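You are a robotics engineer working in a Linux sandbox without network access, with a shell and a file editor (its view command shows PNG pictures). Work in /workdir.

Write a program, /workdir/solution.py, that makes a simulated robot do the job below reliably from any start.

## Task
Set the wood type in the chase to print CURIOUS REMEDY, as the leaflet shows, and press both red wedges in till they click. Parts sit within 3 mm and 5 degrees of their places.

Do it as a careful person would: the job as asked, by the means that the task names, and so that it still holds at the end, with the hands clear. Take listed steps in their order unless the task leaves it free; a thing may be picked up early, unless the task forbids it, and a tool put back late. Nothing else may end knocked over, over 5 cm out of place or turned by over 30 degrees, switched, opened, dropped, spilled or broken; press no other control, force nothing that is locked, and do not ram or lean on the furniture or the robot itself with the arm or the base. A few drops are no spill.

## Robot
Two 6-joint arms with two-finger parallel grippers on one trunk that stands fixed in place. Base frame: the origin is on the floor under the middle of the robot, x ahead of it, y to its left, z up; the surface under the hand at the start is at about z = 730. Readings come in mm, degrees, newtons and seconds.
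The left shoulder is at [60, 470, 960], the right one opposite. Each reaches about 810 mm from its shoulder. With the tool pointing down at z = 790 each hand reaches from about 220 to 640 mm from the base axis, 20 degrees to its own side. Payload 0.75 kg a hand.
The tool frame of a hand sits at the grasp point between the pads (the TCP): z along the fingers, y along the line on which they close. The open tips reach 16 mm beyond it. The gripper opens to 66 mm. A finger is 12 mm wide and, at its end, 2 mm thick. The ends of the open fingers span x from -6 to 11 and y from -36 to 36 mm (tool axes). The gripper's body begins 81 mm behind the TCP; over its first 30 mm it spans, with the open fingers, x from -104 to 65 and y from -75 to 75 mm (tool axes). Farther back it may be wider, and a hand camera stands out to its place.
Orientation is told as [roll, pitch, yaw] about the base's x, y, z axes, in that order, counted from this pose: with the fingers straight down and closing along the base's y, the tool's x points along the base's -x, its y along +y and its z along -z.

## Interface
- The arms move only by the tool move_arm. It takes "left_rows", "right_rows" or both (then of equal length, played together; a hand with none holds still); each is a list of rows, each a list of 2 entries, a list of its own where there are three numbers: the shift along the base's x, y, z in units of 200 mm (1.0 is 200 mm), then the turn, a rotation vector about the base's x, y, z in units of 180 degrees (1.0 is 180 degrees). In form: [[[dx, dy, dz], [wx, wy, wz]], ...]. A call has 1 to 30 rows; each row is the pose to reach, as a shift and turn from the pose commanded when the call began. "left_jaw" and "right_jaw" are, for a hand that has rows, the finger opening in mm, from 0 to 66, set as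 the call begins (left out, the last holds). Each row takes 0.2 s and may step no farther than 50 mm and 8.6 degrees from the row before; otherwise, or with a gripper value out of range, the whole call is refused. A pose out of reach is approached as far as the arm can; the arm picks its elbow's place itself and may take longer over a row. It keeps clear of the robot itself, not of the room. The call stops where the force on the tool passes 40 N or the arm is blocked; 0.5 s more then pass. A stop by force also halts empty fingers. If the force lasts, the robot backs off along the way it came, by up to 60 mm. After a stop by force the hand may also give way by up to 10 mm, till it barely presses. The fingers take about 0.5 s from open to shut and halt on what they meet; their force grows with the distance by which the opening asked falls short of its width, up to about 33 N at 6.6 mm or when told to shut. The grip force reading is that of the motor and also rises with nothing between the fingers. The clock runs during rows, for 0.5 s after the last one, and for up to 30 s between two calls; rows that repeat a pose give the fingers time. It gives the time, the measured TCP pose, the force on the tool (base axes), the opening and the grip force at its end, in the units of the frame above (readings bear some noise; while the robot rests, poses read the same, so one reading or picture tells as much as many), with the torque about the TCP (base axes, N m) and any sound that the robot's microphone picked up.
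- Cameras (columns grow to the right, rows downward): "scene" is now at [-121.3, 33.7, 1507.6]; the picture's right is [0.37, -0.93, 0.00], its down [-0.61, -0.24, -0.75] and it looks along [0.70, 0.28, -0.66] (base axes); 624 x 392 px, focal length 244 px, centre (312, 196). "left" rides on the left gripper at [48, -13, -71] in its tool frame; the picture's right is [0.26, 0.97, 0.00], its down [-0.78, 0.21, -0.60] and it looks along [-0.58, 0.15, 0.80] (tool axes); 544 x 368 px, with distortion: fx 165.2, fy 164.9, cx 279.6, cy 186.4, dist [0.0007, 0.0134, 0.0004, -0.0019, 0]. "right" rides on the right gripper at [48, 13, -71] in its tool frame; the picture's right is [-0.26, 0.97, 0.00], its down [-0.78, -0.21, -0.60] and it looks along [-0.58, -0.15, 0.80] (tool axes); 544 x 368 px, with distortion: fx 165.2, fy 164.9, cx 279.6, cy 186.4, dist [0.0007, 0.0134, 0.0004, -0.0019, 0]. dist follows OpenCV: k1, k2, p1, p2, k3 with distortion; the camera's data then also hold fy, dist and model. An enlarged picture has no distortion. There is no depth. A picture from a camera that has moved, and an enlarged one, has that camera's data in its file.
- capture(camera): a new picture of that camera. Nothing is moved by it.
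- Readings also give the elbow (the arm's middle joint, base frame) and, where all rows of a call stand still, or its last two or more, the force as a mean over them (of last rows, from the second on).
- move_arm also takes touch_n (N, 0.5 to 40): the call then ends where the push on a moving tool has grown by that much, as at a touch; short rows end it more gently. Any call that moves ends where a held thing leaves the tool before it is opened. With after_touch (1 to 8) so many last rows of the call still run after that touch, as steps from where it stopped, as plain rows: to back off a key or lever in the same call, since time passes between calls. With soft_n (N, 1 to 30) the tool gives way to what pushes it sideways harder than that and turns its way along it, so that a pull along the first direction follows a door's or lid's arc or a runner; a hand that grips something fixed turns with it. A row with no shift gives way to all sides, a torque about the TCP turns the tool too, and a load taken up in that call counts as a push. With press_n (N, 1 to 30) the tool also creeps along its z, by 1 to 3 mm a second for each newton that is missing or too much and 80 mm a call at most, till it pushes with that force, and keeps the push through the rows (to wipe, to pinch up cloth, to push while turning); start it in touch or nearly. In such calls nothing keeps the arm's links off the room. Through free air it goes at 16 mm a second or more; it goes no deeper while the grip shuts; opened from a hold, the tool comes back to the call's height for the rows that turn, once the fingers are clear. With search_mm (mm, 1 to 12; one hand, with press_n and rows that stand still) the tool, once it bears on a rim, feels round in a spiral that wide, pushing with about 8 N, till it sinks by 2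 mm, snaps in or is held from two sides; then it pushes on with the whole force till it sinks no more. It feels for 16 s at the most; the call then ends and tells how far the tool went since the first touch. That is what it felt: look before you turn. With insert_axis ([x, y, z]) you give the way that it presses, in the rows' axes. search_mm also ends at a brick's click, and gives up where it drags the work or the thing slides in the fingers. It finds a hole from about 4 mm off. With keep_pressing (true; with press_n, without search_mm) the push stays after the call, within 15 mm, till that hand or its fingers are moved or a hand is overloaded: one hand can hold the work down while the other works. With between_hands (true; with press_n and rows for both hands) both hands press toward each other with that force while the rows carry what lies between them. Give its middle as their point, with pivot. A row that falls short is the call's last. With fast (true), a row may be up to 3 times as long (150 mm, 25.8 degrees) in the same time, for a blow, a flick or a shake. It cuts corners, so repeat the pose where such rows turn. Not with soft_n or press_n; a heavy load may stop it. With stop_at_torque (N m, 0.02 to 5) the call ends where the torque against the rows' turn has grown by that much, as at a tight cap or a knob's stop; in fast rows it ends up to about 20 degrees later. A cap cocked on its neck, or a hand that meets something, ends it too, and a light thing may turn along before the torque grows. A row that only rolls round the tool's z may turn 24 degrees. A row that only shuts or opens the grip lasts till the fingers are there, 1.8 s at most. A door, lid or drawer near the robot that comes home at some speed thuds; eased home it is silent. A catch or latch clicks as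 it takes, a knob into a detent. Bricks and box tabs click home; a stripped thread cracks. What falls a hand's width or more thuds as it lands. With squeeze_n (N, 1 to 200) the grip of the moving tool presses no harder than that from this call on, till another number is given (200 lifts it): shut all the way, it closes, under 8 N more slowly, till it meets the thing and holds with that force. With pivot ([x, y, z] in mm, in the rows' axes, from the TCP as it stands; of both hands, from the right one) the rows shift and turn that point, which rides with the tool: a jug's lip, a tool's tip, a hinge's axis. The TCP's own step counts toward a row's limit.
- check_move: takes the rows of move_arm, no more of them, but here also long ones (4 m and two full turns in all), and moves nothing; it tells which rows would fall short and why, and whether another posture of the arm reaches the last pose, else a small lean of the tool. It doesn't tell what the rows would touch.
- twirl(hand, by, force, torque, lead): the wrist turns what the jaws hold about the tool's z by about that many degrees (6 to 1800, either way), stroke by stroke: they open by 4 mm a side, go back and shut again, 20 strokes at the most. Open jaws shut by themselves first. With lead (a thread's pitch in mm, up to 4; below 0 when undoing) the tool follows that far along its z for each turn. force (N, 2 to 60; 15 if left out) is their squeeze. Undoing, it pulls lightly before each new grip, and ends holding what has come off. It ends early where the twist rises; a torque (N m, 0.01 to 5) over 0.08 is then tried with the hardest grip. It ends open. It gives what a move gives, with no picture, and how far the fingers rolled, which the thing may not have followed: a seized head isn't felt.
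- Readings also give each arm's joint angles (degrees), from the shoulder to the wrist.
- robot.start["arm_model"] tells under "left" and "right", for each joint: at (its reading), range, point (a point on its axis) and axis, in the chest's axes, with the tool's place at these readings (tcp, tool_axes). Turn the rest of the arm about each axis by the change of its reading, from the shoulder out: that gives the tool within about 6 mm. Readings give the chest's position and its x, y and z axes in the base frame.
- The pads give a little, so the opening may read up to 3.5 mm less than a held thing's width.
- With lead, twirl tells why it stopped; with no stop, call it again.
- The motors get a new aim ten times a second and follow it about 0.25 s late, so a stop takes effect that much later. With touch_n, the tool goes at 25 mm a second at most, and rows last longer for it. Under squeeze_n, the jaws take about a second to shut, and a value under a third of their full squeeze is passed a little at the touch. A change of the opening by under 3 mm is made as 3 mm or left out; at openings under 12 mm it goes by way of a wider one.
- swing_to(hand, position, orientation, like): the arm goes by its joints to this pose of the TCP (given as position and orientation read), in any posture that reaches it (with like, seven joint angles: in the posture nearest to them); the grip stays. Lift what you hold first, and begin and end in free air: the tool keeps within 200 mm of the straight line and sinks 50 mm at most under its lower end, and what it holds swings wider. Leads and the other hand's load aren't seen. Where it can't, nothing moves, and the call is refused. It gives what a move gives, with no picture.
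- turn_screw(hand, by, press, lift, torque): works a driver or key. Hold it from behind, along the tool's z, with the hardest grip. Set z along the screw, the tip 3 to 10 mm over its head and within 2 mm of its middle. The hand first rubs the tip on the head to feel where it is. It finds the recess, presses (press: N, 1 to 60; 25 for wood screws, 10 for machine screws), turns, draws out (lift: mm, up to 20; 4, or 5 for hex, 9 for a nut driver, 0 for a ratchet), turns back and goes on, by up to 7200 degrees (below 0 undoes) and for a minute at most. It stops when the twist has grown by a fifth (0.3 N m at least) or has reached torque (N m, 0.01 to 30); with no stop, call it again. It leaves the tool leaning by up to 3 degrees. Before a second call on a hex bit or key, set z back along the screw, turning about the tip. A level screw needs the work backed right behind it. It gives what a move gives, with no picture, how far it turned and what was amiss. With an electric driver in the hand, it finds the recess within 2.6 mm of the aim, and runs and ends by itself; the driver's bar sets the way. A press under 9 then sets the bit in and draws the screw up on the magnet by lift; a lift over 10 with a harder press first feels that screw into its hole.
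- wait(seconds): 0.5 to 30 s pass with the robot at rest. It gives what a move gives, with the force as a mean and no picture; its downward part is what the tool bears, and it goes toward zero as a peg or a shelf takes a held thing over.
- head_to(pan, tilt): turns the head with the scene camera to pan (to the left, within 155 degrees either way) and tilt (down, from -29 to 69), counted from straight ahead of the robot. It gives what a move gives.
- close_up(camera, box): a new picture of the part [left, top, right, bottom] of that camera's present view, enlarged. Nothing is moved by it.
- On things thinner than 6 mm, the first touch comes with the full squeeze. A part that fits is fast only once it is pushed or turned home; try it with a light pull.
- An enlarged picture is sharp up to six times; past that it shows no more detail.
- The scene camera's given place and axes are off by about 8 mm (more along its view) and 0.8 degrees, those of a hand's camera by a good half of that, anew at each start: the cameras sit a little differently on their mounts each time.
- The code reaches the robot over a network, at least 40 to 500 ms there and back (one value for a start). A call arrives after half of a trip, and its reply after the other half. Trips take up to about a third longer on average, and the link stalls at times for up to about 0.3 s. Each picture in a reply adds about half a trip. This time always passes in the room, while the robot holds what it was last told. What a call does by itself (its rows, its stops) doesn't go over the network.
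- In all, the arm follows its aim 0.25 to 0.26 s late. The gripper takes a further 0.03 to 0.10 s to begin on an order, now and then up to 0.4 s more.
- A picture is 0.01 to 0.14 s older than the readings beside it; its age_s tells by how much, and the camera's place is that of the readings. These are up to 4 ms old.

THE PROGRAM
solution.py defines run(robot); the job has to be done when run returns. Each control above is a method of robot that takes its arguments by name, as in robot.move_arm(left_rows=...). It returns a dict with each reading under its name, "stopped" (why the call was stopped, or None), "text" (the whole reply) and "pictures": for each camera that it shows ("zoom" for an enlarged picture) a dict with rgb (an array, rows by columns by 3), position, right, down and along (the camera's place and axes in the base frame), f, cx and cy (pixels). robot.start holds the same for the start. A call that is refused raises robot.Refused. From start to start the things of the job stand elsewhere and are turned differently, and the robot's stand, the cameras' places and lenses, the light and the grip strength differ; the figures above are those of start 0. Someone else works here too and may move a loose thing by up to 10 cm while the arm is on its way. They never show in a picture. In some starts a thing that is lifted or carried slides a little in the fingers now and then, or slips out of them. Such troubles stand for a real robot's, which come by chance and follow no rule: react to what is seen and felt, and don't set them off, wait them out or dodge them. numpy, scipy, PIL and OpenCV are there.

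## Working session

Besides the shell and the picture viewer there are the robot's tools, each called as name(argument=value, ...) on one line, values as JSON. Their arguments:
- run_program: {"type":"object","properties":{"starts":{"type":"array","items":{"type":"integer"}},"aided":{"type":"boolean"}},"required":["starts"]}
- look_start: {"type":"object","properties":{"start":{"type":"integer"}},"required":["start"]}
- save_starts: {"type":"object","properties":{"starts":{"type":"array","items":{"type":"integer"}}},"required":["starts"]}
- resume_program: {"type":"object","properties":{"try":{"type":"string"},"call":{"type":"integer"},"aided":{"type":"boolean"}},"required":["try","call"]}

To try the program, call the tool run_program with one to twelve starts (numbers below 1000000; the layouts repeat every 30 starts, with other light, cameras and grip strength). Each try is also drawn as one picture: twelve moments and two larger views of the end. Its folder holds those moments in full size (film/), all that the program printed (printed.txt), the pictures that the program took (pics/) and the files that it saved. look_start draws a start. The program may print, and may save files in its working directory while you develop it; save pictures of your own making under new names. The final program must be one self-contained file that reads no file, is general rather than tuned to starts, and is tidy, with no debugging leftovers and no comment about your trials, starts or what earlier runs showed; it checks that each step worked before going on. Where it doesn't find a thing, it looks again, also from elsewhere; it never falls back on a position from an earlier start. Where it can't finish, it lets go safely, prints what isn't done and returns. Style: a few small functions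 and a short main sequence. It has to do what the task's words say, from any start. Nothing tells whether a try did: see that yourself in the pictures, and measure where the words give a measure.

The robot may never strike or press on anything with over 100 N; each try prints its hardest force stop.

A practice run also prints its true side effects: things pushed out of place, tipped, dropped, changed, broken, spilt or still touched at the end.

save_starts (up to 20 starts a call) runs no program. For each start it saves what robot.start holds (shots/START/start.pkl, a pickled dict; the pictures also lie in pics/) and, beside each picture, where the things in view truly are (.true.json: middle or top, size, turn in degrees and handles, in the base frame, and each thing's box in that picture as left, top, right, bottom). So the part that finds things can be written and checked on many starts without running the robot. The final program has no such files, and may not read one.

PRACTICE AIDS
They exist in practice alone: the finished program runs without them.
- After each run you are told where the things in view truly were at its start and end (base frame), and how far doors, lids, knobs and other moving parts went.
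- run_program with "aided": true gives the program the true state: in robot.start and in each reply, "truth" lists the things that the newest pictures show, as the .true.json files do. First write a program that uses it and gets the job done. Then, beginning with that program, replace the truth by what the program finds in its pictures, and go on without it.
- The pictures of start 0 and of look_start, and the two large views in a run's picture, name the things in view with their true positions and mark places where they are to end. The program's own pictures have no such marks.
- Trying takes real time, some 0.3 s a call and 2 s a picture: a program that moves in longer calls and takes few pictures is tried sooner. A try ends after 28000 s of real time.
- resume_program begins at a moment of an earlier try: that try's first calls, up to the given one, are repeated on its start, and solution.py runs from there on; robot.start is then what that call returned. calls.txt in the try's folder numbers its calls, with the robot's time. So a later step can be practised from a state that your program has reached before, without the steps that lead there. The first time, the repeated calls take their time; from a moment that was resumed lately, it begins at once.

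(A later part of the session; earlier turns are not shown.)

run_program(starts=[44,47,55,56,58,60,62,66], aided=true)

```text
start 44: the program ran to its end; ended at 300 s after 130 calls; force stops 0; side effects: none; picture: runs/030_start44/film.png
truly, at the start (base frame, mm): spacing bar middle [625.0, 195.0, 747.0], turned -89.0 degrees; star type block middle [606.0, 365.0, 753.0], turned 85.0 degrees; letter c block middle [528.0, 15.0, 753.0], turned -88.0 degrees; letter u block middle [450.0, 15.0, 753.0], turned -92.0 degrees; letter r block middle [528.0, -51.0, 753.0], turned -83.0 degrees; letter i block middle [606.0, 431.0, 753.0], turned -94.0 degrees; letter o block middle [528.0, 497.0, 753.0], turned -97.0 degrees; letter u block middle [450.0, 365.0, 753.0], turned -92.0 degrees; letter s block middle [450.0, -51.0, 753.0], turned 97.0 degrees; letter r block middle [528.0, 431.0, 753.0], turned -84.0 degrees; letter e block middle [450.0, 431.0, 753.0], turned 85.0 degrees; letter m block middle [606.0, 15.0, 753.0], turned -91.0 degrees; letter e block middle [528.0, -117.0, 753.0], turned -83.0 degrees; letter d block middle [450.0, 497.0, 753.0], turned 96.0 degrees; letter y block middle [450.0, -117.0, 753.0], turned -88.0 degrees; cog type block middle [528.0, 365.0, 753.0], turned -88.0 degrees
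truly, at the end (base frame, mm): spacing bar middle [591.0, 199.0, 751.0], turned -91.0 degrees; star type block middle [606.0, 365.0, 753.0], turned 85.0 degrees; letter c block middle [528.0, 15.0, 753.0], turned -88.0 degrees; letter u block middle [450.0, 15.0, 753.0], turned -92.0 degrees; letter r block middle [528.0, -51.0, 753.0], turned -83.0 degrees; letter i block middle [606.0, 431.0, 753.0], turned -94.0 degrees; letter o block middle [528.0, 497.0, 753.0], turned -97.0 degrees; letter u block middle [450.0, 365.0, 753.0], turned -92.0 degrees; letter s block middle [450.0, -51.0, 753.0], turned 97.0 degrees; letter r block middle [528.0, 431.0, 753.0], turned -84.0 degrees; letter e block middle [450.0, 431.0, 753.0], turned 85.0 degrees; letter m block middle [606.0, 15.0, 753.0], turned -91.0 degrees; letter e block middle [528.0, -117.0, 753.0], turned -83.0 degrees; letter d block middle [450.0, 497.0, 753.0], turned 96.0 degrees; letter y block middle [450.0, -117.0, 753.0], turned -88.0 degrees; cog type block middle [528.0, 365.0, 753.0], turned -88.0 degrees
Not finished: the fingers do not hold the bar. Not set: cog, C, U, star, wedge, D, S, R, M, E, U, O, Y, wedge, R, I, E, bar.

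start 47: the program ran to its end; ended at 1485 s after 566 calls; force stops 0; side effects: none; picture: runs/030_start47/film.png
truly, at the start (base frame, mm): spacing bar middle [625.0, 195.0, 747.0], turned -89.0 degrees; star type block middle [606.0, 365.0, 753.0], turned 85.0 degrees; letter c block middle [528.0, 15.0, 753.0], turned -88.0 degrees; letter u block middle [450.0, 15.0, 753.0], turned -92.0 degrees; letter r block middle [528.0, -51.0, 753.0], turned -83.0 degrees; letter i block middle [606.0, 431.0, 753.0], turned -94.0 degrees; letter o block middle [528.0, 497.0, 753.0], turned -97.0 degrees; letter u block middle [450.0, 365.0, 753.0], turned -92.0 degrees; letter s block middle [450.0, -51.0, 753.0], turned 97.0 degrees; letter r block middle [528.0, 431.0, 753.0], turned -84.0 degrees; letter e block middle [450.0, 431.0, 753.0], turned 85.0 degrees; letter m block middle [606.0, 15.0, 753.0], turned -91.0 degrees; letter e block middle [528.0, -117.0, 753.0], turned -83.0 degrees; letter d block middle [450.0, 497.0, 753.0], turned 96.0 degrees; letter y block middle [450.0, -117.0, 753.0], turned -88.0 degrees; cog type block middle [528.0, 365.0, 753.0], turned -88.0 degrees
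truly, at the end (base frame, mm): spacing bar middle [496.0, 189.0, 753.0], turned -90.0 degrees; star type block middle [524.0, 96.0, 759.0], turned 90.0 degrees; letter c block middle [524.0, 119.0, 759.0], turned -90.0 degrees; letter u block middle [524.0, 145.0, 759.0], turned -90.0 degrees; letter r block middle [467.0, 99.0, 759.0], turned -90.0 degrees; letter i block middle [524.0, 191.0, 759.0], turned -90.0 degrees; letter o block middle [524.0, 211.0, 759.0], turned -90.0 degrees; letter u block middle [524.0, 237.0, 759.0], turned -90.0 degrees; letter s block middle [524.0, 263.0, 759.0], turned -90.0 degrees; letter r block middle [524.0, 171.0, 759.0], turned -90.0 degrees; letter e block middle [467.0, 124.0, 759.0], turned -90.0 degrees; letter m block middle [467.0, 152.0, 759.0], turned -90.0 degrees; letter e block middle [467.0, 180.0, 759.0], turned -90.0 degrees; letter d block middle [467.0, 205.0, 759.0], turned -90.0 degrees; letter y block middle [467.0, 231.0, 759.0], turned -90.0 degrees; cog type block middle [467.0, 260.0, 759.0], turned -90.0 degrees
Both rows are set and both wedges have clicked.

start 55: the program ran to its end; ended at 1615 s after 670 calls; force stops 0; side effects: none; picture: runs/030_start55/film.png
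truly, at the start (base frame, mm): spacing bar middle [625.0, 195.0, 747.0], turned -89.0 degrees; star type block middle [606.0, 365.0, 753.0], turned 85.0 degrees; letter c block middle [528.0, 15.0, 753.0], turned -88.0 degrees; letter u block middle [450.0, 15.0, 753.0], turned -92.0 degrees; letter r block middle [528.0, -51.0, 753.0], turned -83.0 degrees; letter i block middle [606.0, 431.0, 753.0], turned -94.0 degrees; letter o block middle [528.0, 497.0, 753.0], turned -97.0 degrees; letter u block middle [450.0, 365.0, 753.0], turned -92.0 degrees; letter s block middle [450.0, -51.0, 753.0], turned 97.0 degrees; letter r block middle [528.0, 431.0, 753.0], turned -84.0 degrees; letter e block middle [450.0, 431.0, 753.0], turned 85.0 degrees; letter m block middle [606.0, 15.0, 753.0], turned -91.0 degrees; letter e block middle [528.0, -117.0, 753.0], turned -83.0 degrees; letter d block middle [450.0, 497.0, 753.0], turned 96.0 degrees; letter y block middle [450.0, -117.0, 753.0], turned -88.0 degrees; cog type block middle [528.0, 365.0, 753.0], turned -88.0 degrees
truly, at the end (base frame, mm): spacing bar middle [496.0, 189.0, 753.0], turned -90.0 degrees; star type block middle [524.0, 95.0, 759.0], turned 90.0 degrees; letter c block middle [524.0, 118.0, 759.0], turned -90.0 degrees; letter u block middle [524.0, 145.0, 759.0], turned -90.0 degrees; letter r block middle [467.0, 98.0, 759.0], turned -90.0 degrees; letter i block middle [524.0, 191.0, 759.0], turned -90.0 degrees; letter o block middle [524.0, 211.0, 759.0], turned -90.0 degrees; letter u block middle [524.0, 237.0, 759.0], turned -90.0 degrees; letter s block middle [524.0, 263.0, 759.0], turned -90.0 degrees; letter r block middle [524.0, 171.0, 759.0], turned -90.0 degrees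; letter e block middle [467.0, 123.0, 759.0], turned -90.0 degrees; letter m block middle [467.0, 152.0, 759.0], turned -90.0 degrees; letter e block middle [467.0, 180.0, 759.0], turned -90.0 degrees; letter d block middle [467.0, 205.0, 759.0], turned -90.0 degrees; letter y block middle [467.0, 231.0, 759.0], turned -90.0 degrees; cog type block middle [467.0, 260.0, 759.0], turned -90.0 degrees
Both rows are set and both wedges have clicked.

start 56: the program ran to its end; ended at 1031 s after 388 calls; force stops 0; side effects: none; picture: runs/030_start56/film.png
truly, at the start (base frame, mm): spacing bar middle [625.0, 195.0, 747.0], turned -89.0 degrees; star type block middle [606.0, 365.0, 753.0], turned 85.0 degrees; letter c block middle [528.0, 15.0, 753.0], turned -88.0 degrees; letter u block middle [450.0, 15.0, 753.0], turned -92.0 degrees; letter r block middle [528.0, -51.0, 753.0], turned -83.0 degrees; letter i block middle [606.0, 431.0, 753.0], turned -94.0 degrees; letter o block middle [528.0, 497.0, 753.0], turned -97.0 degrees; letter u block middle [450.0, 365.0, 753.0], turned -92.0 degrees; letter s block middle [450.0, -51.0, 753.0], turned 97.0 degrees; letter r block middle [528.0, 431.0, 753.0], turned -84.0 degrees; letter e block middle [450.0, 431.0, 753.0], turned 85.0 degrees; letter m block middle [606.0, 15.0, 753.0], turned -91.0 degrees; letter e block middle [528.0, -117.0, 753.0], turned -83.0 degrees; letter d block middle [450.0, 497.0, 753.0], turned 96.0 degrees; letter y block middle [450.0, -117.0, 753.0], turned -88.0 degrees; cog type block middle [528.0, 365.0, 753.0], turned -88.0 degrees
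truly, at the end (base frame, mm): spacing bar middle [496.0, 189.0, 753.0], turned -90.0 degrees; star type block middle [524.0, 96.0, 759.0], turned 90.0 degrees; letter c block middle [524.0, 119.0, 759.0], turned -90.0 degrees; letter u block middle [524.0, 145.0, 759.0], turned -90.0 degrees; letter r block middle [468.0, 99.0, 759.0], turned -90.0 degrees; letter i block middle [524.0, 191.0, 759.0], turned -90.0 degrees; letter o block middle [524.0, 211.0, 759.0], turned -90.0 degrees; letter u block middle [524.0, 237.0, 759.0], turned -90.0 degrees; letter s block middle [524.0, 264.0, 759.0], turned -90.0 degrees; letter r block middle [524.0, 171.0, 759.0], turned -90.0 degrees; letter e block middle [467.0, 124.0, 759.0], turned -90.0 degrees; letter m block middle [467.0, 152.0, 759.0], turned -90.0 degrees; letter e block middle [467.0, 180.0, 759.0], turned -90.0 degrees; letter d block middle [467.0, 205.0, 759.0], turned -90.0 degrees; letter y block middle [467.0, 231.0, 759.0], turned -90.0 degrees; cog type block middle [467.0, 260.0, 759.0], turned -90.0 degrees
Both rows are set and both wedges have clicked.

start 58: the program ran to its end; ended at 1459 s after 556 calls; force stops 0; side effects: none; picture: runs/030_start58/film.png
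truly, at the start (base frame, mm): spacing bar middle [625.0, 195.0, 747.0], turned -89.0 degrees; star type block middle [606.0, 365.0, 753.0], turned 85.0 degrees; letter c block middle [528.0, 15.0, 753.0], turned -88.0 degrees; letter u block middle [450.0, 15.0, 753.0], turned -92.0 degrees; letter r block middle [528.0, -51.0, 753.0], turned -83.0 degrees; letter i block middle [606.0, 431.0, 753.0], turned -94.0 degrees; letter o block middle [528.0, 497.0, 753.0], turned -97.0 degrees; letter u block middle [450.0, 365.0, 753.0], turned -92.0 degrees; letter s block middle [450.0, -51.0, 753.0], turned 97.0 degrees; letter r block middle [528.0, 431.0, 753.0], turned -84.0 degrees; letter e block middle [450.0, 431.0, 753.0], turned 85.0 degrees; letter m block middle [606.0, 15.0, 753.0], turned -91.0 degrees; letter e block middle [528.0, -117.0, 753.0], turned -83.0 degrees; letter d block middle [450.0, 497.0, 753.0], turned 96.0 degrees; letter y block middle [450.0, -117.0, 753.0], turned -88.0 degrees; cog type block middle [528.0, 365.0, 753.0], turned -88.0 degrees
truly, at the end (base frame, mm): spacing bar middle [496.0, 189.0, 753.0], turned -90.0 degrees; star type block middle [524.0, 96.0, 759.0], turned 90.0 degrees; letter c block middle [524.0, 119.0, 759.0], turned -90.0 degrees; letter u block middle [524.0, 145.0, 759.0], turned -90.0 degrees; letter r block middle [467.0, 99.0, 759.0], turned -90.0 degrees; letter i block middle [524.0, 191.0, 759.0], turned -90.0 degrees; letter o block middle [524.0, 211.0, 759.0], turned -90.0 degrees; letter u block middle [524.0, 237.0, 759.0], turned -90.0 degrees; letter s block middle [524.0, 263.0, 759.0], turned -90.0 degrees; letter r block middle [524.0, 171.0, 759.0], turned -90.0 degrees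; letter e block middle [467.0, 124.0, 759.0], turned -90.0 degrees; letter m block middle [467.0, 152.0, 759.0], turned -90.0 degrees; letter e block middle [467.0, 180.0, 759.0], turned -90.0 degrees; letter d block middle [467.0, 205.0, 759.0], turned -90.0 degrees; letter y block middle [467.0, 231.0, 759.0], turned -90.0 degrees; cog type block middle [467.0, 260.0, 759.0], turned -90.0 degrees
Both rows are set and both wedges have clicked.

start 60: the program ran to its end; ended at 1649 s after 659 calls; force stops 0; side effects: none; picture: runs/030_start60/film.png
truly, at the start (base frame, mm): spacing bar middle [625.0, 195.0, 747.0], turned -89.0 degrees; star type block middle [606.0, 365.0, 753.0], turned 85.0 degrees; letter c block middle [528.0, 15.0, 753.0], turned -88.0 degrees; letter u block middle [450.0, 15.0, 753.0], turned -92.0 degrees; letter r block middle [528.0, -51.0, 753.0], turned -83.0 degrees; letter i block middle [606.0, 431.0, 753.0], turned -94.0 degrees; letter o block middle [528.0, 497.0, 753.0], turned -97.0 degrees; letter u block middle [450.0, 365.0, 753.0], turned -92.0 degrees; letter s block middle [450.0, -51.0, 753.0], turned 97.0 degrees; letter r block middle [528.0, 431.0, 753.0], turned -84.0 degrees; letter e block middle [450.0, 431.0, 753.0], turned 85.0 degrees; letter m block middle [606.0, 15.0, 753.0], turned -91.0 degrees; letter e block middle [528.0, -117.0, 753.0], turned -83.0 degrees; letter d block middle [450.0, 497.0, 753.0], turned 96.0 degrees; letter y block middle [450.0, -117.0, 753.0], turned -88.0 degrees; cog type block middle [528.0, 365.0, 753.0], turned -88.0 degrees
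truly, at the end (base frame, mm): spacing bar middle [496.0, 189.0, 753.0], turned -90.0 degrees; star type block middle [524.0, 95.0, 759.0], turned 90.0 degrees; letter c block middle [525.0, 118.0, 759.0], turned -90.0 degrees; letter u block middle [524.0, 144.0, 759.0], turned -90.0 degrees; letter r block middle [467.0, 98.0, 759.0], turned -90.0 degrees; letter i block middle [525.0, 191.0, 759.0], turned -90.0 degrees; letter o block middle [524.0, 211.0, 759.0], turned -90.0 degrees; letter u block middle [524.0, 237.0, 759.0], turned -90.0 degrees; letter s block middle [524.0, 263.0, 759.0], turned -90.0 degrees; letter r block middle [525.0, 171.0, 759.0], turned -90.0 degrees; letter e block middle [467.0, 123.0, 759.0], turned -90.0 degrees; letter m block middle [467.0, 151.0, 759.0], turned -90.0 degrees; letter e block middle [467.0, 179.0, 759.0], turned -90.0 degrees; letter d block middle [467.0, 204.0, 759.0], turned -90.0 degrees; letter y block middle [467.0, 230.0, 759.0], turned -90.0 degrees; cog type block middle [467.0, 260.0, 759.0], turned -90.0 degrees
Both rows are set and both wedges have clicked.

start 62: the program ran to its end; ended at 2624 s after 1054 calls; force stops 0; side effects: none; picture: runs/030_start62/film.png
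truly, at the start (base frame, mm): spacing bar middle [625.0, 195.0, 747.0], turned -89.0 degrees; star type block middle [606.0, 365.0, 753.0], turned 85.0 degrees; letter c block middle [528.0, 15.0, 753.0], turned -88.0 degrees; letter u block middle [450.0, 15.0, 753.0], turned -92.0 degrees; letter r block middle [528.0, -51.0, 753.0], turned -83.0 degrees; letter i block middle [606.0, 431.0, 753.0], turned -94.0 degrees; letter o block middle [528.0, 497.0, 753.0], turned -97.0 degrees; letter u block middle [450.0, 365.0, 753.0], turned -92.0 degrees; letter s block middle [450.0, -51.0, 753.0], turned 97.0 degrees; letter r block middle [528.0, 431.0, 753.0], turned -84.0 degrees; letter e block middle [450.0, 431.0, 753.0], turned 85.0 degrees; letter m block middle [606.0, 15.0, 753.0], turned -91.0 degrees; letter e block middle [528.0, -117.0, 753.0], turned -83.0 degrees; letter d block middle [450.0, 497.0, 753.0], turned 96.0 degrees; letter y block middle [450.0, -117.0, 753.0], turned -88.0 degrees; cog type block middle [528.0, 365.0, 753.0], turned -88.0 degrees
truly, at the end (base frame, mm): spacing bar middle [496.0, 189.0, 753.0], turned -90.0 degrees; star type block middle [524.0, 96.0, 759.0], turned -90.0 degrees; letter c block middle [524.0, 119.0, 759.0], turned -90.0 degrees; letter u block middle [524.0, 145.0, 759.0], turned -90.0 degrees; letter r block middle [467.0, 99.0, 759.0], turned -90.0 degrees; letter i block middle [524.0, 191.0, 759.0], turned -90.0 degrees; letter o block middle [524.0, 211.0, 759.0], turned -90.0 degrees; letter u block middle [524.0, 237.0, 759.0], turned -90.0 degrees; letter s block middle [524.0, 263.0, 759.0], turned -90.0 degrees; letter r block middle [524.0, 171.0, 759.0], turned -90.0 degrees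; letter e block middle [467.0, 124.0, 759.0], turned -90.0 degrees; letter m block middle [467.0, 152.0, 759.0], turned -90.0 degrees; letter e block middle [467.0, 180.0, 759.0], turned -90.0 degrees; letter d block middle [467.0, 205.0, 759.0], turned -90.0 degrees; letter y block middle [467.0, 231.0, 759.0], turned -90.0 degrees; cog type block middle [467.0, 260.0, 759.0], turned -90.0 degrees
Both rows are set and both wedges have clicked.

start 66: the program ran to its end; ended at 1584 s after 610 calls; force stops 0; side effects: none; picture: runs/030_start66/film.png
truly, at the start (base frame, mm): spacing bar middle [625.0, 195.0, 747.0], turned -89.0 degrees; star type block middle [606.0, 365.0, 753.0], turned 85.0 degrees; letter c block middle [528.0, 15.0, 753.0], turned -88.0 degrees; letter u block middle [450.0, 15.0, 753.0], turned -92.0 degrees; letter r block middle [528.0, -51.0, 753.0], turned -83.0 degrees; letter i block middle [606.0, 431.0, 753.0], turned -94.0 degrees; letter o block middle [528.0, 497.0, 753.0], turned -97.0 degrees; letter u block middle [450.0, 365.0, 753.0], turned -92.0 degrees; letter s block middle [450.0, -51.0, 753.0], turned 97.0 degrees; letter r block middle [528.0, 431.0, 753.0], turned -84.0 degrees; letter e block middle [450.0, 431.0, 753.0], turned 85.0 degrees; letter m block middle [606.0, 15.0, 753.0], turned -91.0 degrees; letter e block middle [528.0, -117.0, 753.0], turned -83.0 degrees; letter d block middle [450.0, 497.0, 753.0], turned 96.0 degrees; letter y block middle [450.0, -117.0, 753.0], turned -88.0 degrees; cog type block middle [528.0, 365.0, 753.0], turned -88.0 degrees
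truly, at the end (base frame, mm): spacing bar middle [496.0, 189.0, 753.0], turned -90.0 degrees; star type block middle [524.0, 95.0, 759.0], turned -90.0 degrees; letter c block middle [524.0, 118.0, 759.0], turned -90.0 degrees; letter u block middle [524.0, 144.0, 759.0], turned -90.0 degrees; letter r block middle [467.0, 98.0, 759.0], turned -90.0 degrees; letter i block middle [524.0, 191.0, 759.0], turned -90.0 degrees; letter o block middle [524.0, 211.0, 759.0], turned -90.0 degrees; letter u block middle [524.0, 237.0, 759.0], turned -90.0 degrees; letter s block middle [524.0, 263.0, 759.0], turned -90.0 degrees; letter r block middle [524.0, 171.0, 759.0], turned -90.0 degrees; letter e block middle [467.0, 123.0, 759.0], turned -90.0 degrees; letter m block middle [467.0, 151.0, 759.0], turned -90.0 degrees; letter e block middle [467.0, 179.0, 759.0], turned -90.0 degrees; letter d block middle [467.0, 204.0, 759.0], turned -90.0 degrees; letter y block middle [467.0, 230.0, 759.0], turned -90.0 degrees; cog type block middle [467.0, 259.0, 759.0], turned -90.0 degrees
Both rows are set and both wedges have clicked.
```

```bash
cd /workdir && ls && wc -l src/*.py && cat build.sh && ls runs | tail -15 && diff -r src /tmp/src_030 && echo same
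```

```text
build.sh
dev
pics
runs
shots
solution.py
src
start0
  173 src/10_head.py
  341 src/20_vision.py
   89 src/25_fallen.py
  230 src/30_arm.py
  207 src/40_bench.py
  134 src/50_plan.py
  291 src/60_job.py
   39 src/90_dev.py
 1504 total
#!/bin/sh
cd /workdir && python3 - "$1" <<'P'
import glob, re, sys
final = sys.argv[1] == 'final'
text = '\n\n\n'.join(open(f).read().strip('\n') for f in sorted(glob.glob('src/[0-8]*.py' if final else 'src/[0-9]*.py'))) + '\n'
if final:
    text = re.sub(r'(?m)^ +note\(.*\n', '', text)
open('solution.py', 'w').write(text)
compile(text, 'solution.py', 'exec')
P
029_start61
029_start62
029_start63
029_start64
029_start65
029_start66
029_start67
030_start44
030_start47
030_start55
030_start56
030_start58
030_start60
030_start62
030_start66
same
```

```bash
cd /workdir && cat src/10_head.py src/20_vision.py
```

```text
"""Sets CURIOUS REMEDY in wood type in the chase and locks both rows with the red wedges.

The parts are found by matching their known shapes with the pictures. Every picture from a hand
also corrects the model of that arm. Lengths are in mm and poses are 4 x 4 matrices.
"""
import itertools
from collections import namedtuple
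from contextlib import suppress
from functools import cache

import cv2
import numpy as np
from numpy.linalg import inv, norm
from scipy.linalg import block_diag
from scipy.ndimage import gaussian_filter, gaussian_filter1d
from scipy.spatial import ConvexHull
from scipy.spatial.transform import Rotation

# ---------------------------------------------------------------- the forme and its parts

# The leaflet's rows, each set from the right wall: the far one (+1), then the near one (-1).
ROWS = {1: ["star", *"CURIOUS"], -1: [*"REMEDY", "cog"]}

# Each sort's width, and the outlines of its face in tenths of a mm (x runs up the letter).
SORTS = {
    "star": (20, """83,0 28,23 -1,83 -26,25 -82,-1 -27,-24 1,-82 25,-26"""),
    "cog": (32, """137,-11 131,-2 102,13 101,32 120,55 111,77 77,71 62,85 64,118 44,127 22,104 7,102
        -5,108 -19,133 -39,129 -42,97 -60,85 -93,97 -107,82 -91,53 -98,33 -132,24 -135,3 -105,-12
        -99,-31 -120,-58 -113,-76 -101,-78 -79,-71 -60,-86 -64,-117 -45,-128 -26,-111 0,-104 18,-134
        40,-128 42,-100 54,-87 64,-85 93,-98 107,-80 92,-53 97,-37 128,-25 | 43,12 41,-18 18,-40
        -14,-40 -33,-25 -39,-12 -37,6 -20,26 1,41 25,37"""),
    "C": (26, """138,-22 141,55 128,105 63,106 65,94 105,87 120,64 125,22 120,-4 93,-33 54,-48
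        20,-54 -57,-48 -89,-35 -108,-21 -120,-3 -127,18 -126,55 -108,90 -62,96 -59,109 -129,109
        -145,53 -143,-23 -117,-67 -94,-85 -68,-98 -34,-108 25,-108 79,-93 107,-74 119,-60"""),
    "D": (26, """132,58 103,89 47,109 -30,110 -97,93 -129,65 -144,25 -144,-110 -132,-109 -122,-81
        114,-81 122,-85 131,-110 145,-109 145,13 | 122,-10 119,-22 98,-30 -83,-31 -121,-22 -126,11
        -118,30 -90,48 -36,57 27,56 64,51 91,41 116,19"""),
    "E": (24, """145,86 72,86 73,72 111,70 121,66 122,-4 108,-21 28,-22 22,-15 13,-15 12,36 42,42
        45,55 9,57 -42,56 -41,44 -9,37 -10,-12 -28,-21 -106,-21 -105,-17 -124,-12 -122,76 -67,87
        -67,100 -144,97 -145,-100 -131,-98 -126,-79 -119,-72 121,-72 130,-99 145,-99"""),
    "I": (14, """145,50 131,50 124,24 -116,24 -125,29 -132,51 -145,48 -145,-50 -132,-49 -124,-24
        -42,-23 121,-23 128,-31 131,-50 145,-50"""),
    "M": (32, """141,139 127,138 122,112 -104,112 -126,121 -131,139 -145,141 -146,42 -135,42 -124,69
        36,67 47,56 12,39 -144,-9 -144,-18 45,-77 44,-89 11,-94 -117,-94 -125,-90 -132,-69 -145,-67
        -145,-137 -133,-136 -128,-116 -110,-111 94,-112 116,-116 128,-136 139,-136 140,-59 -48,1
        138,61"""),
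    "O": (26, """146,11 133,54 118,74 97,90 43,108 -31,109 -83,97 -120,72 -142,35 -146,-15 -132,-59
        -101,-90 -40,-110 36,-110 88,-97 124,-70 138,-44 | 129,9 123,-23 110,-39 80,-53 42,-58
        -37,-59 -81,-51 -103,-40 -118,-28 -123,-2 -116,17 -82,51 -28,59 49,58 83,52 110,40
        120,30"""),
    "R": (26, """144,-110 143,13 133,41 119,59 89,73 43,74 8,63 -16,34 -121,86 -131,109 -145,110
        -145,46 -18,-12 -20,-37 -121,-38 -131,-11 -145,-12 -145,-108 -130,-108 -125,-92 -108,-84
        97,-84 124,-89 132,-109 | 122,3 121,-37 6,-38 1,-34 3,6 28,26 87,30 110,21"""),
    "S": (26, """134,90 69,89 70,70 101,63 112,55 124,22 123,-6 111,-33 100,-45 73,-54 50,-34 24,50
        9,73 -5,90 -31,106 -51,110 -83,108 -103,100 -128,73 -143,31 -143,-50 -130,-109 -57,-109
        -55,-91 -99,-80 -112,-63 -122,-35 -125,13 -118,32 -106,52 -81,59 -63,59 -44,46 -31,19 -4,-62
        17,-90 55,-108 88,-105 117,-91 137,-60 144,-20 143,42"""),
    "U": (26, """144,109 135,110 129,90 122,85 -67,85 -112,71 -136,43 -144,18 -144,-18 -133,-48
        -107,-72 -80,-82 -55,-85 107,-85 123,-89 132,-109 144,-109 144,-8 131,-10 126,-33 120,-37
        -62,-36 -86,-30 -104,-19 -115,-1 -115,16 -98,49 -65,68 114,68 127,61 131,38 143,38"""),
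    "Y": (26, """144,110 133,108 129,90 110,82 -31,26 -122,26 -130,59 -145,60 -145,-54 -132,-54
        -109,-21 -27,-21 98,-73 119,-79 131,-109 144,-111 144,-4 135,-5 128,-28 116,-29 30,5 15,16
        35,34 100,58 122,59 131,42 143,42"""),
}
SYMMETRIC = {"star", "cog", "I", "O", "bar", "wedge"}  # the same after half a turn
BODY, RELIEF = 20.3, 2.5  # heights of a block and of the face on it
INNER_X, INNER_Y, WALL, FLOOR, RIM = 46.75, 103.85, 14.05, 5.9, 15.85  # the chase
ROW_X = 28.4  # from the middle of the chase to the middle of a row
ZONE = np.array([530.0, 0, 740])  # the middle of the strip of board that the hands can reach

BOARD, IRON, STONE = (108, 118, 132), (72, 72, 80), (170, 162, 150)
WOOD, BROWN, RED = (205, 165, 110), (150, 92, 52), (150, 45, 42)
INK, BLACK = (48, 46, 50), (35, 35, 35)


class Mishap(Exception):
    """A step did not work out."""


# ---------------------------------------------------------------- poses and shapes

def pose(position=(0, 0, 0), rotation=np.eye(3)):
    T = np.eye(4)
    T[:3, :3], T[:3, 3] = rotation, position
    return T


def turn(x=0, y=0, z=0):
    """The pose turned by this rotation vector, in degrees."""
    return pose(rotation=Rotation.from_rotvec([x, y, z], degrees=True).as_matrix())


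def shift(x=0, y=0, z=0):
    return pose((x, y, z))


def apply(T, points):
    return np.asarray(points) @ T[:3, :3].T + T[:3, 3]


def nudge(T, step):
    """T shifted by step[:3] and turned about its own origin by step[3:] / 100 rad."""
    return pose(T[:3, 3] + step[:3], Rotation.from_rotvec(step[3:] / 100).as_matrix() @ T[:3, :3])


def between(A, B):
    """The nudge that takes A to B."""
    spin = Rotation.from_matrix(B[:3, :3] @ A[:3, :3].T).as_rotvec()
    return np.r_[B[:3, 3] - A[:3, 3], 100 * spin]


# The ways to lie level: upright, on two sides, on the face and on the other two sides.
RESTS = [turn(), turn(x=90), turn(y=90), turn(x=180), turn(x=-90), turn(y=-90)]


def box(xs, ys, zs):
    return np.array(list(itertools.product(xs, ys, zs)), float)


class Shape:
    """Coloured convex solids, perhaps with a raised face, and points along their edges."""

    def __init__(self, solids, face="", length=np.inf):
        self.solids, edges = [], []
        for corners, colour in solids:
            planes = np.unique(ConvexHull(corners).equations.round(5) + 0.0, axis=0)
            touches = abs(corners @ planes[:, :3].T + planes[:, 3]) < 0.01
            edges += [(corners[i], corners[j], False)
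                      for i, j in itertools.combinations(range(len(corners)), 2)
                      if (touches[i] & touches[j]).sum() > 1]
            self.solids.append((planes, np.array(colour, float)))
        self.loops = [np.array([[*p.split(","), 10 * BODY] for p in loop.split()], float) / 10
                      for loop in face.split("|") if loop]
        edges += [(a, b, True) for loop in self.loops for a, b in zip(loop, np.roll(loop, -1, 0))]
        counts = [int(norm(b - a)) + 1 for a, b, _ in edges]
        rows = np.array([[*a + (b - a) * (i + 0.5) / count, *(b - a) / count, inked]
                         for (a, b, inked), count in zip(edges, counts) for i in range(count)])
        rows = rows[abs(rows[:, 1]) < length / 2]
        self.points, self.tangents, self.inked = rows[:, :3], rows[:, 3:6], rows[:, 6] > 0
        self.solid_corners = [corners for corners, _ in solids]
        self.corners = np.vstack(self.solid_corners)
        self.size = np.ptp(self.corners, axis=0)
        self.radius = norm(self.size) / 2
        self.surface = self.points + np.outer(self.inked, (0, 0, RELIEF))

    def lying(self, spin):
        """The pose in which, so turned, it touches a level top with its middle over the origin."""
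        x, y, _ = apply(spin, self.corners).mean(0)
        return shift(-x, -y, -apply(spin, self.surface)[:, 2].min()) @ spin


def chase_shape():
    x, y = INNER_X + WALL, INNER_Y + WALL
    solids = [(box((-x, x), (-y, y), (0, FLOOR - 0.1)), IRON),
              (box((1 - x, x - 1), (1 - y, y - 1), (FLOOR - 1, FLOOR)), STONE)]
    for s in (-1, 1):
        solids += [(box((s * INNER_X, s * x), (-y, y), (FLOOR, RIM)), IRON),
                   (box((-10.35, 10.35), (s * (INNER_Y + 6.4), s * y), (FLOOR, RIM)), IRON),
                   (box((s * 10.35, s * INNER_X), (INNER_Y, y), (FLOOR, RIM)), IRON),
                   (box((s * 10.35, s * INNER_X), (-INNER_Y, -y), (FLOOR, RIM)), IRON),
                   (box((s * 12.4, s * 44.4), (88.6, 103.1), (FLOOR, FLOOR + 0.05)), RED),
                   (box((s * 16.3, s * 40.5), (106.8, 114.9), (RIM, RIM + 0.05)), RED)]
    return Shape(solids, length=2 * y - 1)  # its outer ends cannot be told from their shadows


SHAPES = {name: Shape([(box((-18, 18), (-width / 2, width / 2), (0, BODY)), WOOD)], face)
          for name, (width, face) in SORTS.items()}
SHAPES["bar"] = Shape([(box((-10, 10), (-109.9, 109.9), (0, 12)), BROWN)])
SHAPES["wedge"] = Shape([(np.vstack([box((-17.65, 17.65), (-4.7, 4.7), (0,)),
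                                     box((-17.65, 17.65), (-8, 8), (7.75, 20.7))]), RED)])
SHAPES["chase"] = chase_shape()


# ---------------------------------------------------------------- seeing

def slack(*sigmas):
    """The covariance of a nudge: how far a thing may lie from where it is thought to be."""
    return np.diag(np.square(sigmas, dtype=float))


FIXED = slack(0.01, 0.01, 0.01, 0.01, 0.01, 0.01)
KNOWN = slack(0.7, 0.7, 0.02, 0.02, 0.02, 2)
ROUGH = slack(2, 2, 0.02, 0.02, 0.02, 4)
VAGUE = slack(4, 4, 0.02, 0.02, 0.02, 12)
TOSSED = slack(4, 4, 4, 15, 15, 10)
HUE_FIRST = np.eye(3) - 0.6 / 3  # plays down brightness, which shadows change
SURE = 0.92  # a score that only a thing which is really there reaches
DICE = np.random.default_rng(0)


class Thing:
    """A shape at a pose. A fit tells how many edge points show and what share of them agrees."""

    def __init__(self, name, T, slack=KNOWN, shape=None):
        self.name, self.T, self.slack, self.shape = name, T, slack, shape or SHAPES[name]
        self.shown = self.agrees = 0
        self.fallen = False

    @property
    def middle(self):
        return apply(self.T, (0, 0, self.shape.size[2] / 2))

    @property
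    def rest(self):
        """The number of the way in which it lies; 0 is upright."""
        return np.argmax([rest[2, :3] @ self.T[2, :3] for rest in RESTS])

    def is_at(self, T, within):
        """Whether all corners lie within so many mm, along x, y and z, of where T puts them."""
        corners = self.shape.corners
        return any((abs(apply(inv(T @ turn(z=flip)) @ self.T, corners) - corners) < within).all()
                   for flip in ((0, 180) if self.name in SYMMETRIC else (0,)))


class View:
    """A picture without distortion and its camera's pose T, whose slack a fit narrows."""

    def __init__(self, image, f, centre, T):
        self.image, self.f, self.centre, self.T = image, f, np.array(centre), T
        self.slack = self.fitted = FIXED
        self.hidden = np.zeros(image.shape[:2], np.uint8)

    def project(self, points):
        local = (points - self.T[:3, 3]) @ self.T[:3, :3]
        return self.centre + self.f * local[..., :2] / np.maximum(local[..., 2:], 1e-3)

    def rays(self, pixels):
        rays = np.c_[(pixels - self.centre) / self.f, np.ones(len(pixels))] @ self.T[:3, :3].T
        return rays / norm(rays, axis=1, keepdims=True)

    def pixels(self):
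        return np.indices(self.hidden.shape)[::-1].reshape(2, -1).T

    def shows(self, pixels):
        """Which of the pixels lie in the picture, and not on a finger."""
        inside = ((pixels > 4) & (pixels < np.subtract(self.hidden.shape[::-1], 5))).all(1)
        inside[inside] = self.hidden[tuple(pixels[inside].astype(int).T[::-1])] == 0
        return inside

    def frames(self, place, span):
        return self.shows(self.project(place + box(*[(-span, span)] * 2, (0, 25)))).all()

    def cover(self, mask, points, margin):
        outline = cv2.convexHull(self.project(points).clip(-3e4, 3e4).astype(np.int32))
        cv2.fillConvexPoly(mask, outline, 1)
        cv2.polylines(mask, [outline], True, 1, int(2 * margin))

    def overhead(self, centre, span, grain):
        """The picture as if the camera looked straight down, at grain mm a pixel about centre."""
        half = int(span / grain)
        top = View(np.zeros((2 * half + 1, 2 * half + 1)), (self.T[2, 3] - centre[2]) / grain,
                   (0, 0), pose(self.T[:3, 3], np.diag([1, -1, -1])))
        top.centre = half - top.project(centre)
        source = self.project(self.T[:3, 3] + top.rays(top.pixels())).astype(np.float32)
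        blur = 0.3 * grain * self.f / norm(centre - self.T[:3, 3])
        top.image = cv2.remap(cv2.GaussianBlur(self.image, (0, 0), blur),
                              source.reshape(*top.hidden.shape, 2), None, cv2.INTER_LINEAR,
                              borderValue=BOARD)
        return top


def view_of(picture):
    rgb, f, centre = picture["rgb"], picture["f"], np.array([picture["cx"], picture["cy"]])
    if "dist" in picture:
        lens = [np.array([[f, 0, centre[0]], [0, fy, centre[1]], [0, 0, 1]])
                for fy in (picture["fy"], f)]
        rgb = cv2.undistort(rgb, lens[0], np.array(picture["dist"]), None, lens[1])
    axes = np.transpose([picture["right"], picture["down"], picture["along"]])
    return View(rgb.astype(np.float32), f, centre - 0.5,
                pose(picture["position"], Rotation.from_matrix(axes).as_matrix()))


def cast(things, eye, rays):
    """For each ray, the distance to the first thing that it meets and the colour there."""
    depth, colours = np.full(len(rays), 1e5), np.tile(np.array(BOARD, float), (len(rays), 1))
    for thing in things:
        miss = norm(np.cross(rays, thing.middle - eye), axis=1)
        near = np.flatnonzero(miss < thing.shape.radius + 1)
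        origin, local = apply(inv(thing.T), eye), rays[near] @ thing.T[:3, :3]
        for planes, colour in thing.shape.solids if len(near) else ():
            slope = planes[:, :3] @ local.T + 1e-9
            reach = -(planes[:, :3] @ origin + planes[:, 3])[:, None] / slope
            entries = np.where(slope < 0, reach, -1e5)
            entry, leave = entries.max(0), np.where(slope > 0, reach, 1e5).min(0)
            hit = (0 < entry) & (entry < leave) & (entry < depth[near])
            faces = entries[:, hit].argmax(0)
            light = 0.55 + 0.45 * (planes[faces, :3] @ thing.T[2, :3]).clip(-0.3, 1)
            grazed = (slope[faces, hit] > -0.2) & (light < 0.8)  # such a side looks grey
            depth[near[hit]] = entry[hit]
            colours[near[hit]] = light[:, None] * np.where(grazed[:, None], BOARD, colour)
    return depth, colours


def render(view, things):
    """For each pixel, the distance to the things and the colour that they would show."""
    eye, rays, size = view.T[:3, 3], view.rays(view.pixels()), view.hidden.shape
    depth, colours = cast(things, eye, rays)
    for thing, height in itertools.product(things, (0.3, 1)):
        if thing.shape.loops:
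            T = thing.T @ shift(z=height * RELIEF)
            face = [(16 * view.project(apply(T, loop))).clip(-1e6, 1e6).astype(np.int32)
                    for loop in thing.shape.loops]
            ink = np.flatnonzero(cv2.fillPoly(0 * view.hidden, face, 1, cv2.LINE_8, 4))
            reach = (apply(T, (0, 0, BODY)) - eye) @ T[:3, 2] / (rays[ink] @ T[:3, 2])
            colours[ink[(0 < reach) & (reach < depth[ink] + 1)]] = INK
    return depth.reshape(size), colours.reshape(*size, 3).astype(np.float32)


def visible_edges(view, things, others=()):
    """Edge points that should show: owner, own place, normal in the picture, colours beside."""
    eye, parts = view.T[:3, 3], []
    for k, thing in enumerate(things):
        own, tangents, inked = thing.shape.points.copy(), thing.shape.tangents, thing.shape.inked
        sights = apply(inv(thing.T), eye) - own
        slanted = inked & (sights[:, 2] < 0.45 * norm(sights, axis=1))
        own[inked & (np.cross(tangents, sights)[:, 2] > 0), 2] += RELIEF
        parts.append((np.full(len(own), k), own, apply(thing.T, own),
                      tangents @ thing.T[:3, :3].T, inked, slanted))
    owner, own, points, tangents, inked, slanted = map(np.concatenate, zip(*parts))
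    pixels = view.project(points)
    strides = view.project(points + tangents) - pixels
    evenly = norm(strides, axis=1) > 3.5 * (0.618 * np.arange(len(points)) % 1) + 0.1
    evenly &= view.shows(pixels) & ~slanted
    owner, own, points, inked, pixels, strides = [
        c[evenly] for c in (owner, own, points, inked, pixels, strides)]
    normals = strides[:, ::-1] * (-1, 1) / norm(strides, axis=1, keepdims=True)
    rays = view.rays(np.vstack([pixels, pixels - 1.5 * normals, pixels + 1.5 * normals]))
    depth, colours = cast([*things, *others], eye, rays)
    _, before, after = colours.reshape(3, -1, 3)
    before[inked] = INK
    clear = depth[:len(points)] > norm(points - eye, axis=1) - 0.5
    clear &= (norm(np.log(after / before), axis=1) > 0.3) & (norm(after - before, axis=1) > 25)
    return [c[clear] for c in (owner, own, pixels, normals, before, after)]


def find_edges(view, pixels, normals, before, after, reach):
    """Places along each normal, and how much each looks like the expected change of colour."""
    steps = np.arange(-reach - 3, reach + 3.1, 0.5)
    lines = pixels[:, None] + steps[:, None] * normals[:, None]
    aside = normals[:, None, ::-1] * (-1, 1)
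    profile = sum(cv2.remap(view.image, (lines + k * aside).astype(np.float32), None,
                            cv2.INTER_LINEAR, borderMode=cv2.BORDER_REPLICATE)
                  for k in (-1, 0, 1)) / 3
    contrast = (after - before) @ HUE_FIRST @ HUE_FIRST
    slope = gaussian_filter1d(np.einsum("nmc,nc->nm", profile, contrast), 1.6, order=1)
    left, mid, right = slope[:, 4:-6], slope[:, 5:-5], slope[:, 6:-4]
    rows, columns = peaks = np.nonzero((mid > left) & (mid >= right) & (mid > 0))
    change = np.diff(np.log(profile[rows, [columns + 1, columns + 9]] + 20), axis=0)[0] @ HUE_FIRST
    wanted = (np.log((after + 20) / (before + 20)) @ HUE_FIRST)[rows]
    doubt = 0.8 * wanted.std(1)  # the more the hues differ, the less the brightness matters
    wanted += (change - wanted).mean(1).clip(-doubt, doubt)[:, None]
    size = norm(wanted, axis=1)
    along = (change * wanted).sum(1) / size
    alike = along > np.maximum(0.25 * size, 0.7 * norm(change, axis=1))
    places, scores = np.zeros(mid.shape), np.zeros(mid.shape)
    places[peaks] = steps[columns + 5] + (left - right)[peaks] / (left - 2 * mid + right)[peaks] / 4
    scores[peaks] = alike * np.minimum(along / size, 1) ** 2
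    return places, scores


def linearise(view, things, owner, own, normals):
    """Pixels and depths of edge points, and how a nudge of camera or things moves them across."""
    frames = np.array([thing.T for thing in things])[owner]
    levers = np.einsum("nij,nj->ni", frames[:, :3, :3], own)
    sights = levers + frames[:, :3, 3] - view.T[:3, 3]
    local = sights @ view.T[:3, :3]
    pull = np.c_[normals, -(normals * local[:, :2]).sum(1) / local[:, 2]]
    pull = view.f / local[:, 2:] * pull @ view.T[:3, :3].T
    slopes = np.zeros((len(owner), 1 + len(things), 6))
    slopes[:, 0] = -np.c_[pull, np.cross(sights, pull) / 100]
    slopes[np.arange(len(owner)), owner + 1] = np.c_[pull, np.cross(levers, pull) / 100]
    return view.project(sights + view.T[:3, 3]), local[:, 2], slopes.reshape(len(owner), -1)


def fit(view, things, others=(), tries=1, enough=0.68):
    """Moves the camera and the things, within their slack, till their edges match the picture.

    The others only stand in the way. While the match is poor, it tries again from other poses.
    Returns the share of the edge points that agree.
    """
    movers = [view, *things]
    starts, covariance = [m.T for m in movers], block_diag(*[m.slack for m in movers])
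    prior, results = inv(covariance), []

    def place(step):
        for mover, start, part in zip(movers, starts, step.reshape(-1, 6)):
            mover.T = nudge(start, part)

    def descend(step, bolds):
        place(step)
        for bold in bolds:
            owner, own, pixels, normals, before, after = visible_edges(view, things, others)
            if len(owner) < 10:
                return 0, 0 * step, prior, np.zeros((4, len(things)))
            slopes = linearise(view, things, owner, own, normals)[2]
            reach = np.hypot(2, bold * np.sqrt((slopes @ covariance * slopes).sum(1))).clip(0, 60)
            places, scores = find_edges(view, pixels, normals, before, after, int(reach.max()) + 1)
            for narrow in (0.45, 0.35, 0.27, 0.2):
                now, depth, slopes = linearise(view, things, owner, own, normals)
                misses = places - ((now - pixels) * normals).sum(1)[:, None]
                scale = np.maximum(0.5, narrow * reach)
                odds = scores / (4 + (misses / scale[:, None]) ** 2)
                best = np.arange(len(owner)), odds.argmax(1)
                trust = scores[best] * odds[best] / (odds.sum(1) + 3e-4)
                weighted = slopes.T * trust / (8 * (scale ** 2 + misses[best] ** 2))
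                normal = weighted @ slopes + prior
                step = step + np.linalg.solve(normal, weighted @ misses[best] - prior @ step)
                place(step)
        agree = (scores[best] > 0) & (abs(misses[best]) < np.maximum(0.7, 0.3 * view.f / depth))
        outline = np.ptp(after / before, axis=1) > 0.001  # not just a change of shade
        inked = outline & (before == INK).all(1)
        counts = [np.bincount(owner[chosen], minlength=len(things))
                  for chosen in (outline, outline & agree, inked, inked & agree)]
        return agree[outline].mean() if outline.any() else 0, step, normal, np.array(counts)

    draws = DICE.multivariate_normal(np.zeros(len(prior)), covariance, tries)
    draws[0] = draws[:, 6 + 6 * (view.slack is FIXED):] = 0  # only the first free mover is drawn
    for draw in draws:
        results.append(descend(draw, (3, 2.2, 1.5, 1, 0.6, 0.3, 0.1, 0)))
        if results[-1][0] > enough:
            break
    share, step, normal, counts = max(results, key=lambda result: result[0])
    place(step)
    view.fitted = inv(normal)[:6, :6]
    for thing, shown, agreeing, inked, read in zip(things, *counts):
        legible = (2 * read + 4) / (inked + 4)  # the body alone fits any sort, any way up
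        thing.shown, thing.agrees = shown, min(agreeing / max(shown, 1), legible)
    return share


def hues(image):
    return (np.log(image + 20) @ HUE_FIRST).astype(np.float32)


def likeness(view, thing, image, others=()):
    """How well the thing and a margin, as the view would show them, match at places in image."""
    depth, drawn = render(view, [thing])
    mask = cv2.dilate(((depth < 1e5) | (drawn == INK).all(2)).astype(np.uint8), np.ones((7, 7)))
    drawn = render(view, [thing, *others])[1] if others else drawn
    return cv2.matchTemplate(hues(image), hues(cv2.GaussianBlur(drawn, (0, 0), 0.6)),
                             cv2.TM_CCOEFF_NORMED, mask=mask)


def best_guess(view, name, place, span):
    """The score and the pose at which the named thing, upright, matches best near place."""
    shape, guesses = SHAPES[name], []
    grain, centre = max(1.25, shape.radius / 40), place + (0, 0, shape.size[2] / 2)
    whole = view.overhead(centre, shape.radius + 5 + span, grain)
    frame = view.overhead(centre, shape.radius + 5, grain)
    for yaw in np.arange(0, 180 if name in SYMMETRIC else 360, 140 * grain / shape.radius):
        T = pose(place) @ turn(z=yaw)
        scores = likeness(frame, Thing(name, T), whole.image)
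        _, score, _, peak = cv2.minMaxLoc(np.nan_to_num(scores, posinf=0))
        x, y = grain * (np.array(peak) - len(scores) // 2)
        guesses.append((score, shift(x, -y) @ T))
    return max(guesses, key=lambda guess: guess[0])


def rate(view, thing, others, tries=1):
    """Fits the thing and scores it: over SURE if it is there."""
    fit(view, [thing], others, tries)
    top = view.overhead(thing.middle, thing.shape.radius + 5, max(0.6, thing.shape.radius / 100))
    return likeness(top, thing, top.image, others).item() + thing.agrees / 2


def candidates(view, names, place, span, others):
    """Named things that might stand near place, with their scores."""
    guesses = sorted(((*best_guess(view, name, place, span), name) for name in names),
                     key=lambda guess: -guess[0])
    for _, T, name in guesses[:3]:
        for flip in (0,) if name in SYMMETRIC else (0, 180):
            thing = Thing(name, T @ turn(z=flip), ROUGH)
            yield rate(view, thing, others), thing


def warm(view, known):
    """A mask of the wood and red in the view, less the known things."""
    red, green, blue = cv2.split(cv2.GaussianBlur(view.image, (0, 0), 1))
    covered = view.hidden.copy()
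    for thing in known:
        view.cover(covered, apply(thing.T, thing.shape.corners), 2)
    mask = (red - blue > 0.16 * (red + blue)) & (red > 45) | (green - blue > 45)
    return cv2.morphologyEx(np.uint8(mask & (covered == 0)), cv2.MORPH_CLOSE, np.ones((11, 11)))


def patches(view, mask, height):
    """Place, at that height, and half extent of each patch of the mask that could be a part."""
    mask = cv2.morphologyEx(mask.astype(np.uint8), cv2.MORPH_OPEN, np.ones((9, 9)))
    for outline in cv2.findContours(mask, cv2.RETR_EXTERNAL, cv2.CHAIN_APPROX_NONE)[0]:
        rays = view.rays(outline[:, 0])
        if rays[:, 2].max() < -0.3:
            points = view.T[:3, 3] + rays * (height - view.T[2, 3]) / rays[:, 2:]
            place, span = (points.min(0) + points.max(0)) / 2, np.ptp(points, axis=0).max() / 2
            if span < 160 and -260 < place[0] - ZONE[0] < 165:
                yield place, span


def relief_map(things, margin=4, lift=2):
    """A function that gives the height at some points, with all things made wider and taller.

    The first of the things stands on the board.
    """
    heights = np.full((1200, 2000), things[0].T[2, 3], np.float32)
    solids = [apply(thing.T, corners) + (0, 1000, lift + RELIEF * bool(thing.shape.loops))
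              for thing in things for corners in thing.shape.solid_corners]
    for corners in sorted(solids, key=lambda corners: corners[:, 2].max()):
        outline = cv2.convexHull(corners[:, 1::-1].round().astype(np.int32))
        cv2.fillConvexPoly(heights, outline, corners[:, 2].max())
    widen = cv2.dilate if margin > 0 else cv2.erode
    heights = widen(heights, np.ones((2 * abs(margin) + 1,) * 2))
    return lambda points: heights[(points[..., 0] + 0.5).astype(int).clip(0, 1199),
                                  (points[..., 1] + 1000.5).astype(int).clip(0, 1999)]
```

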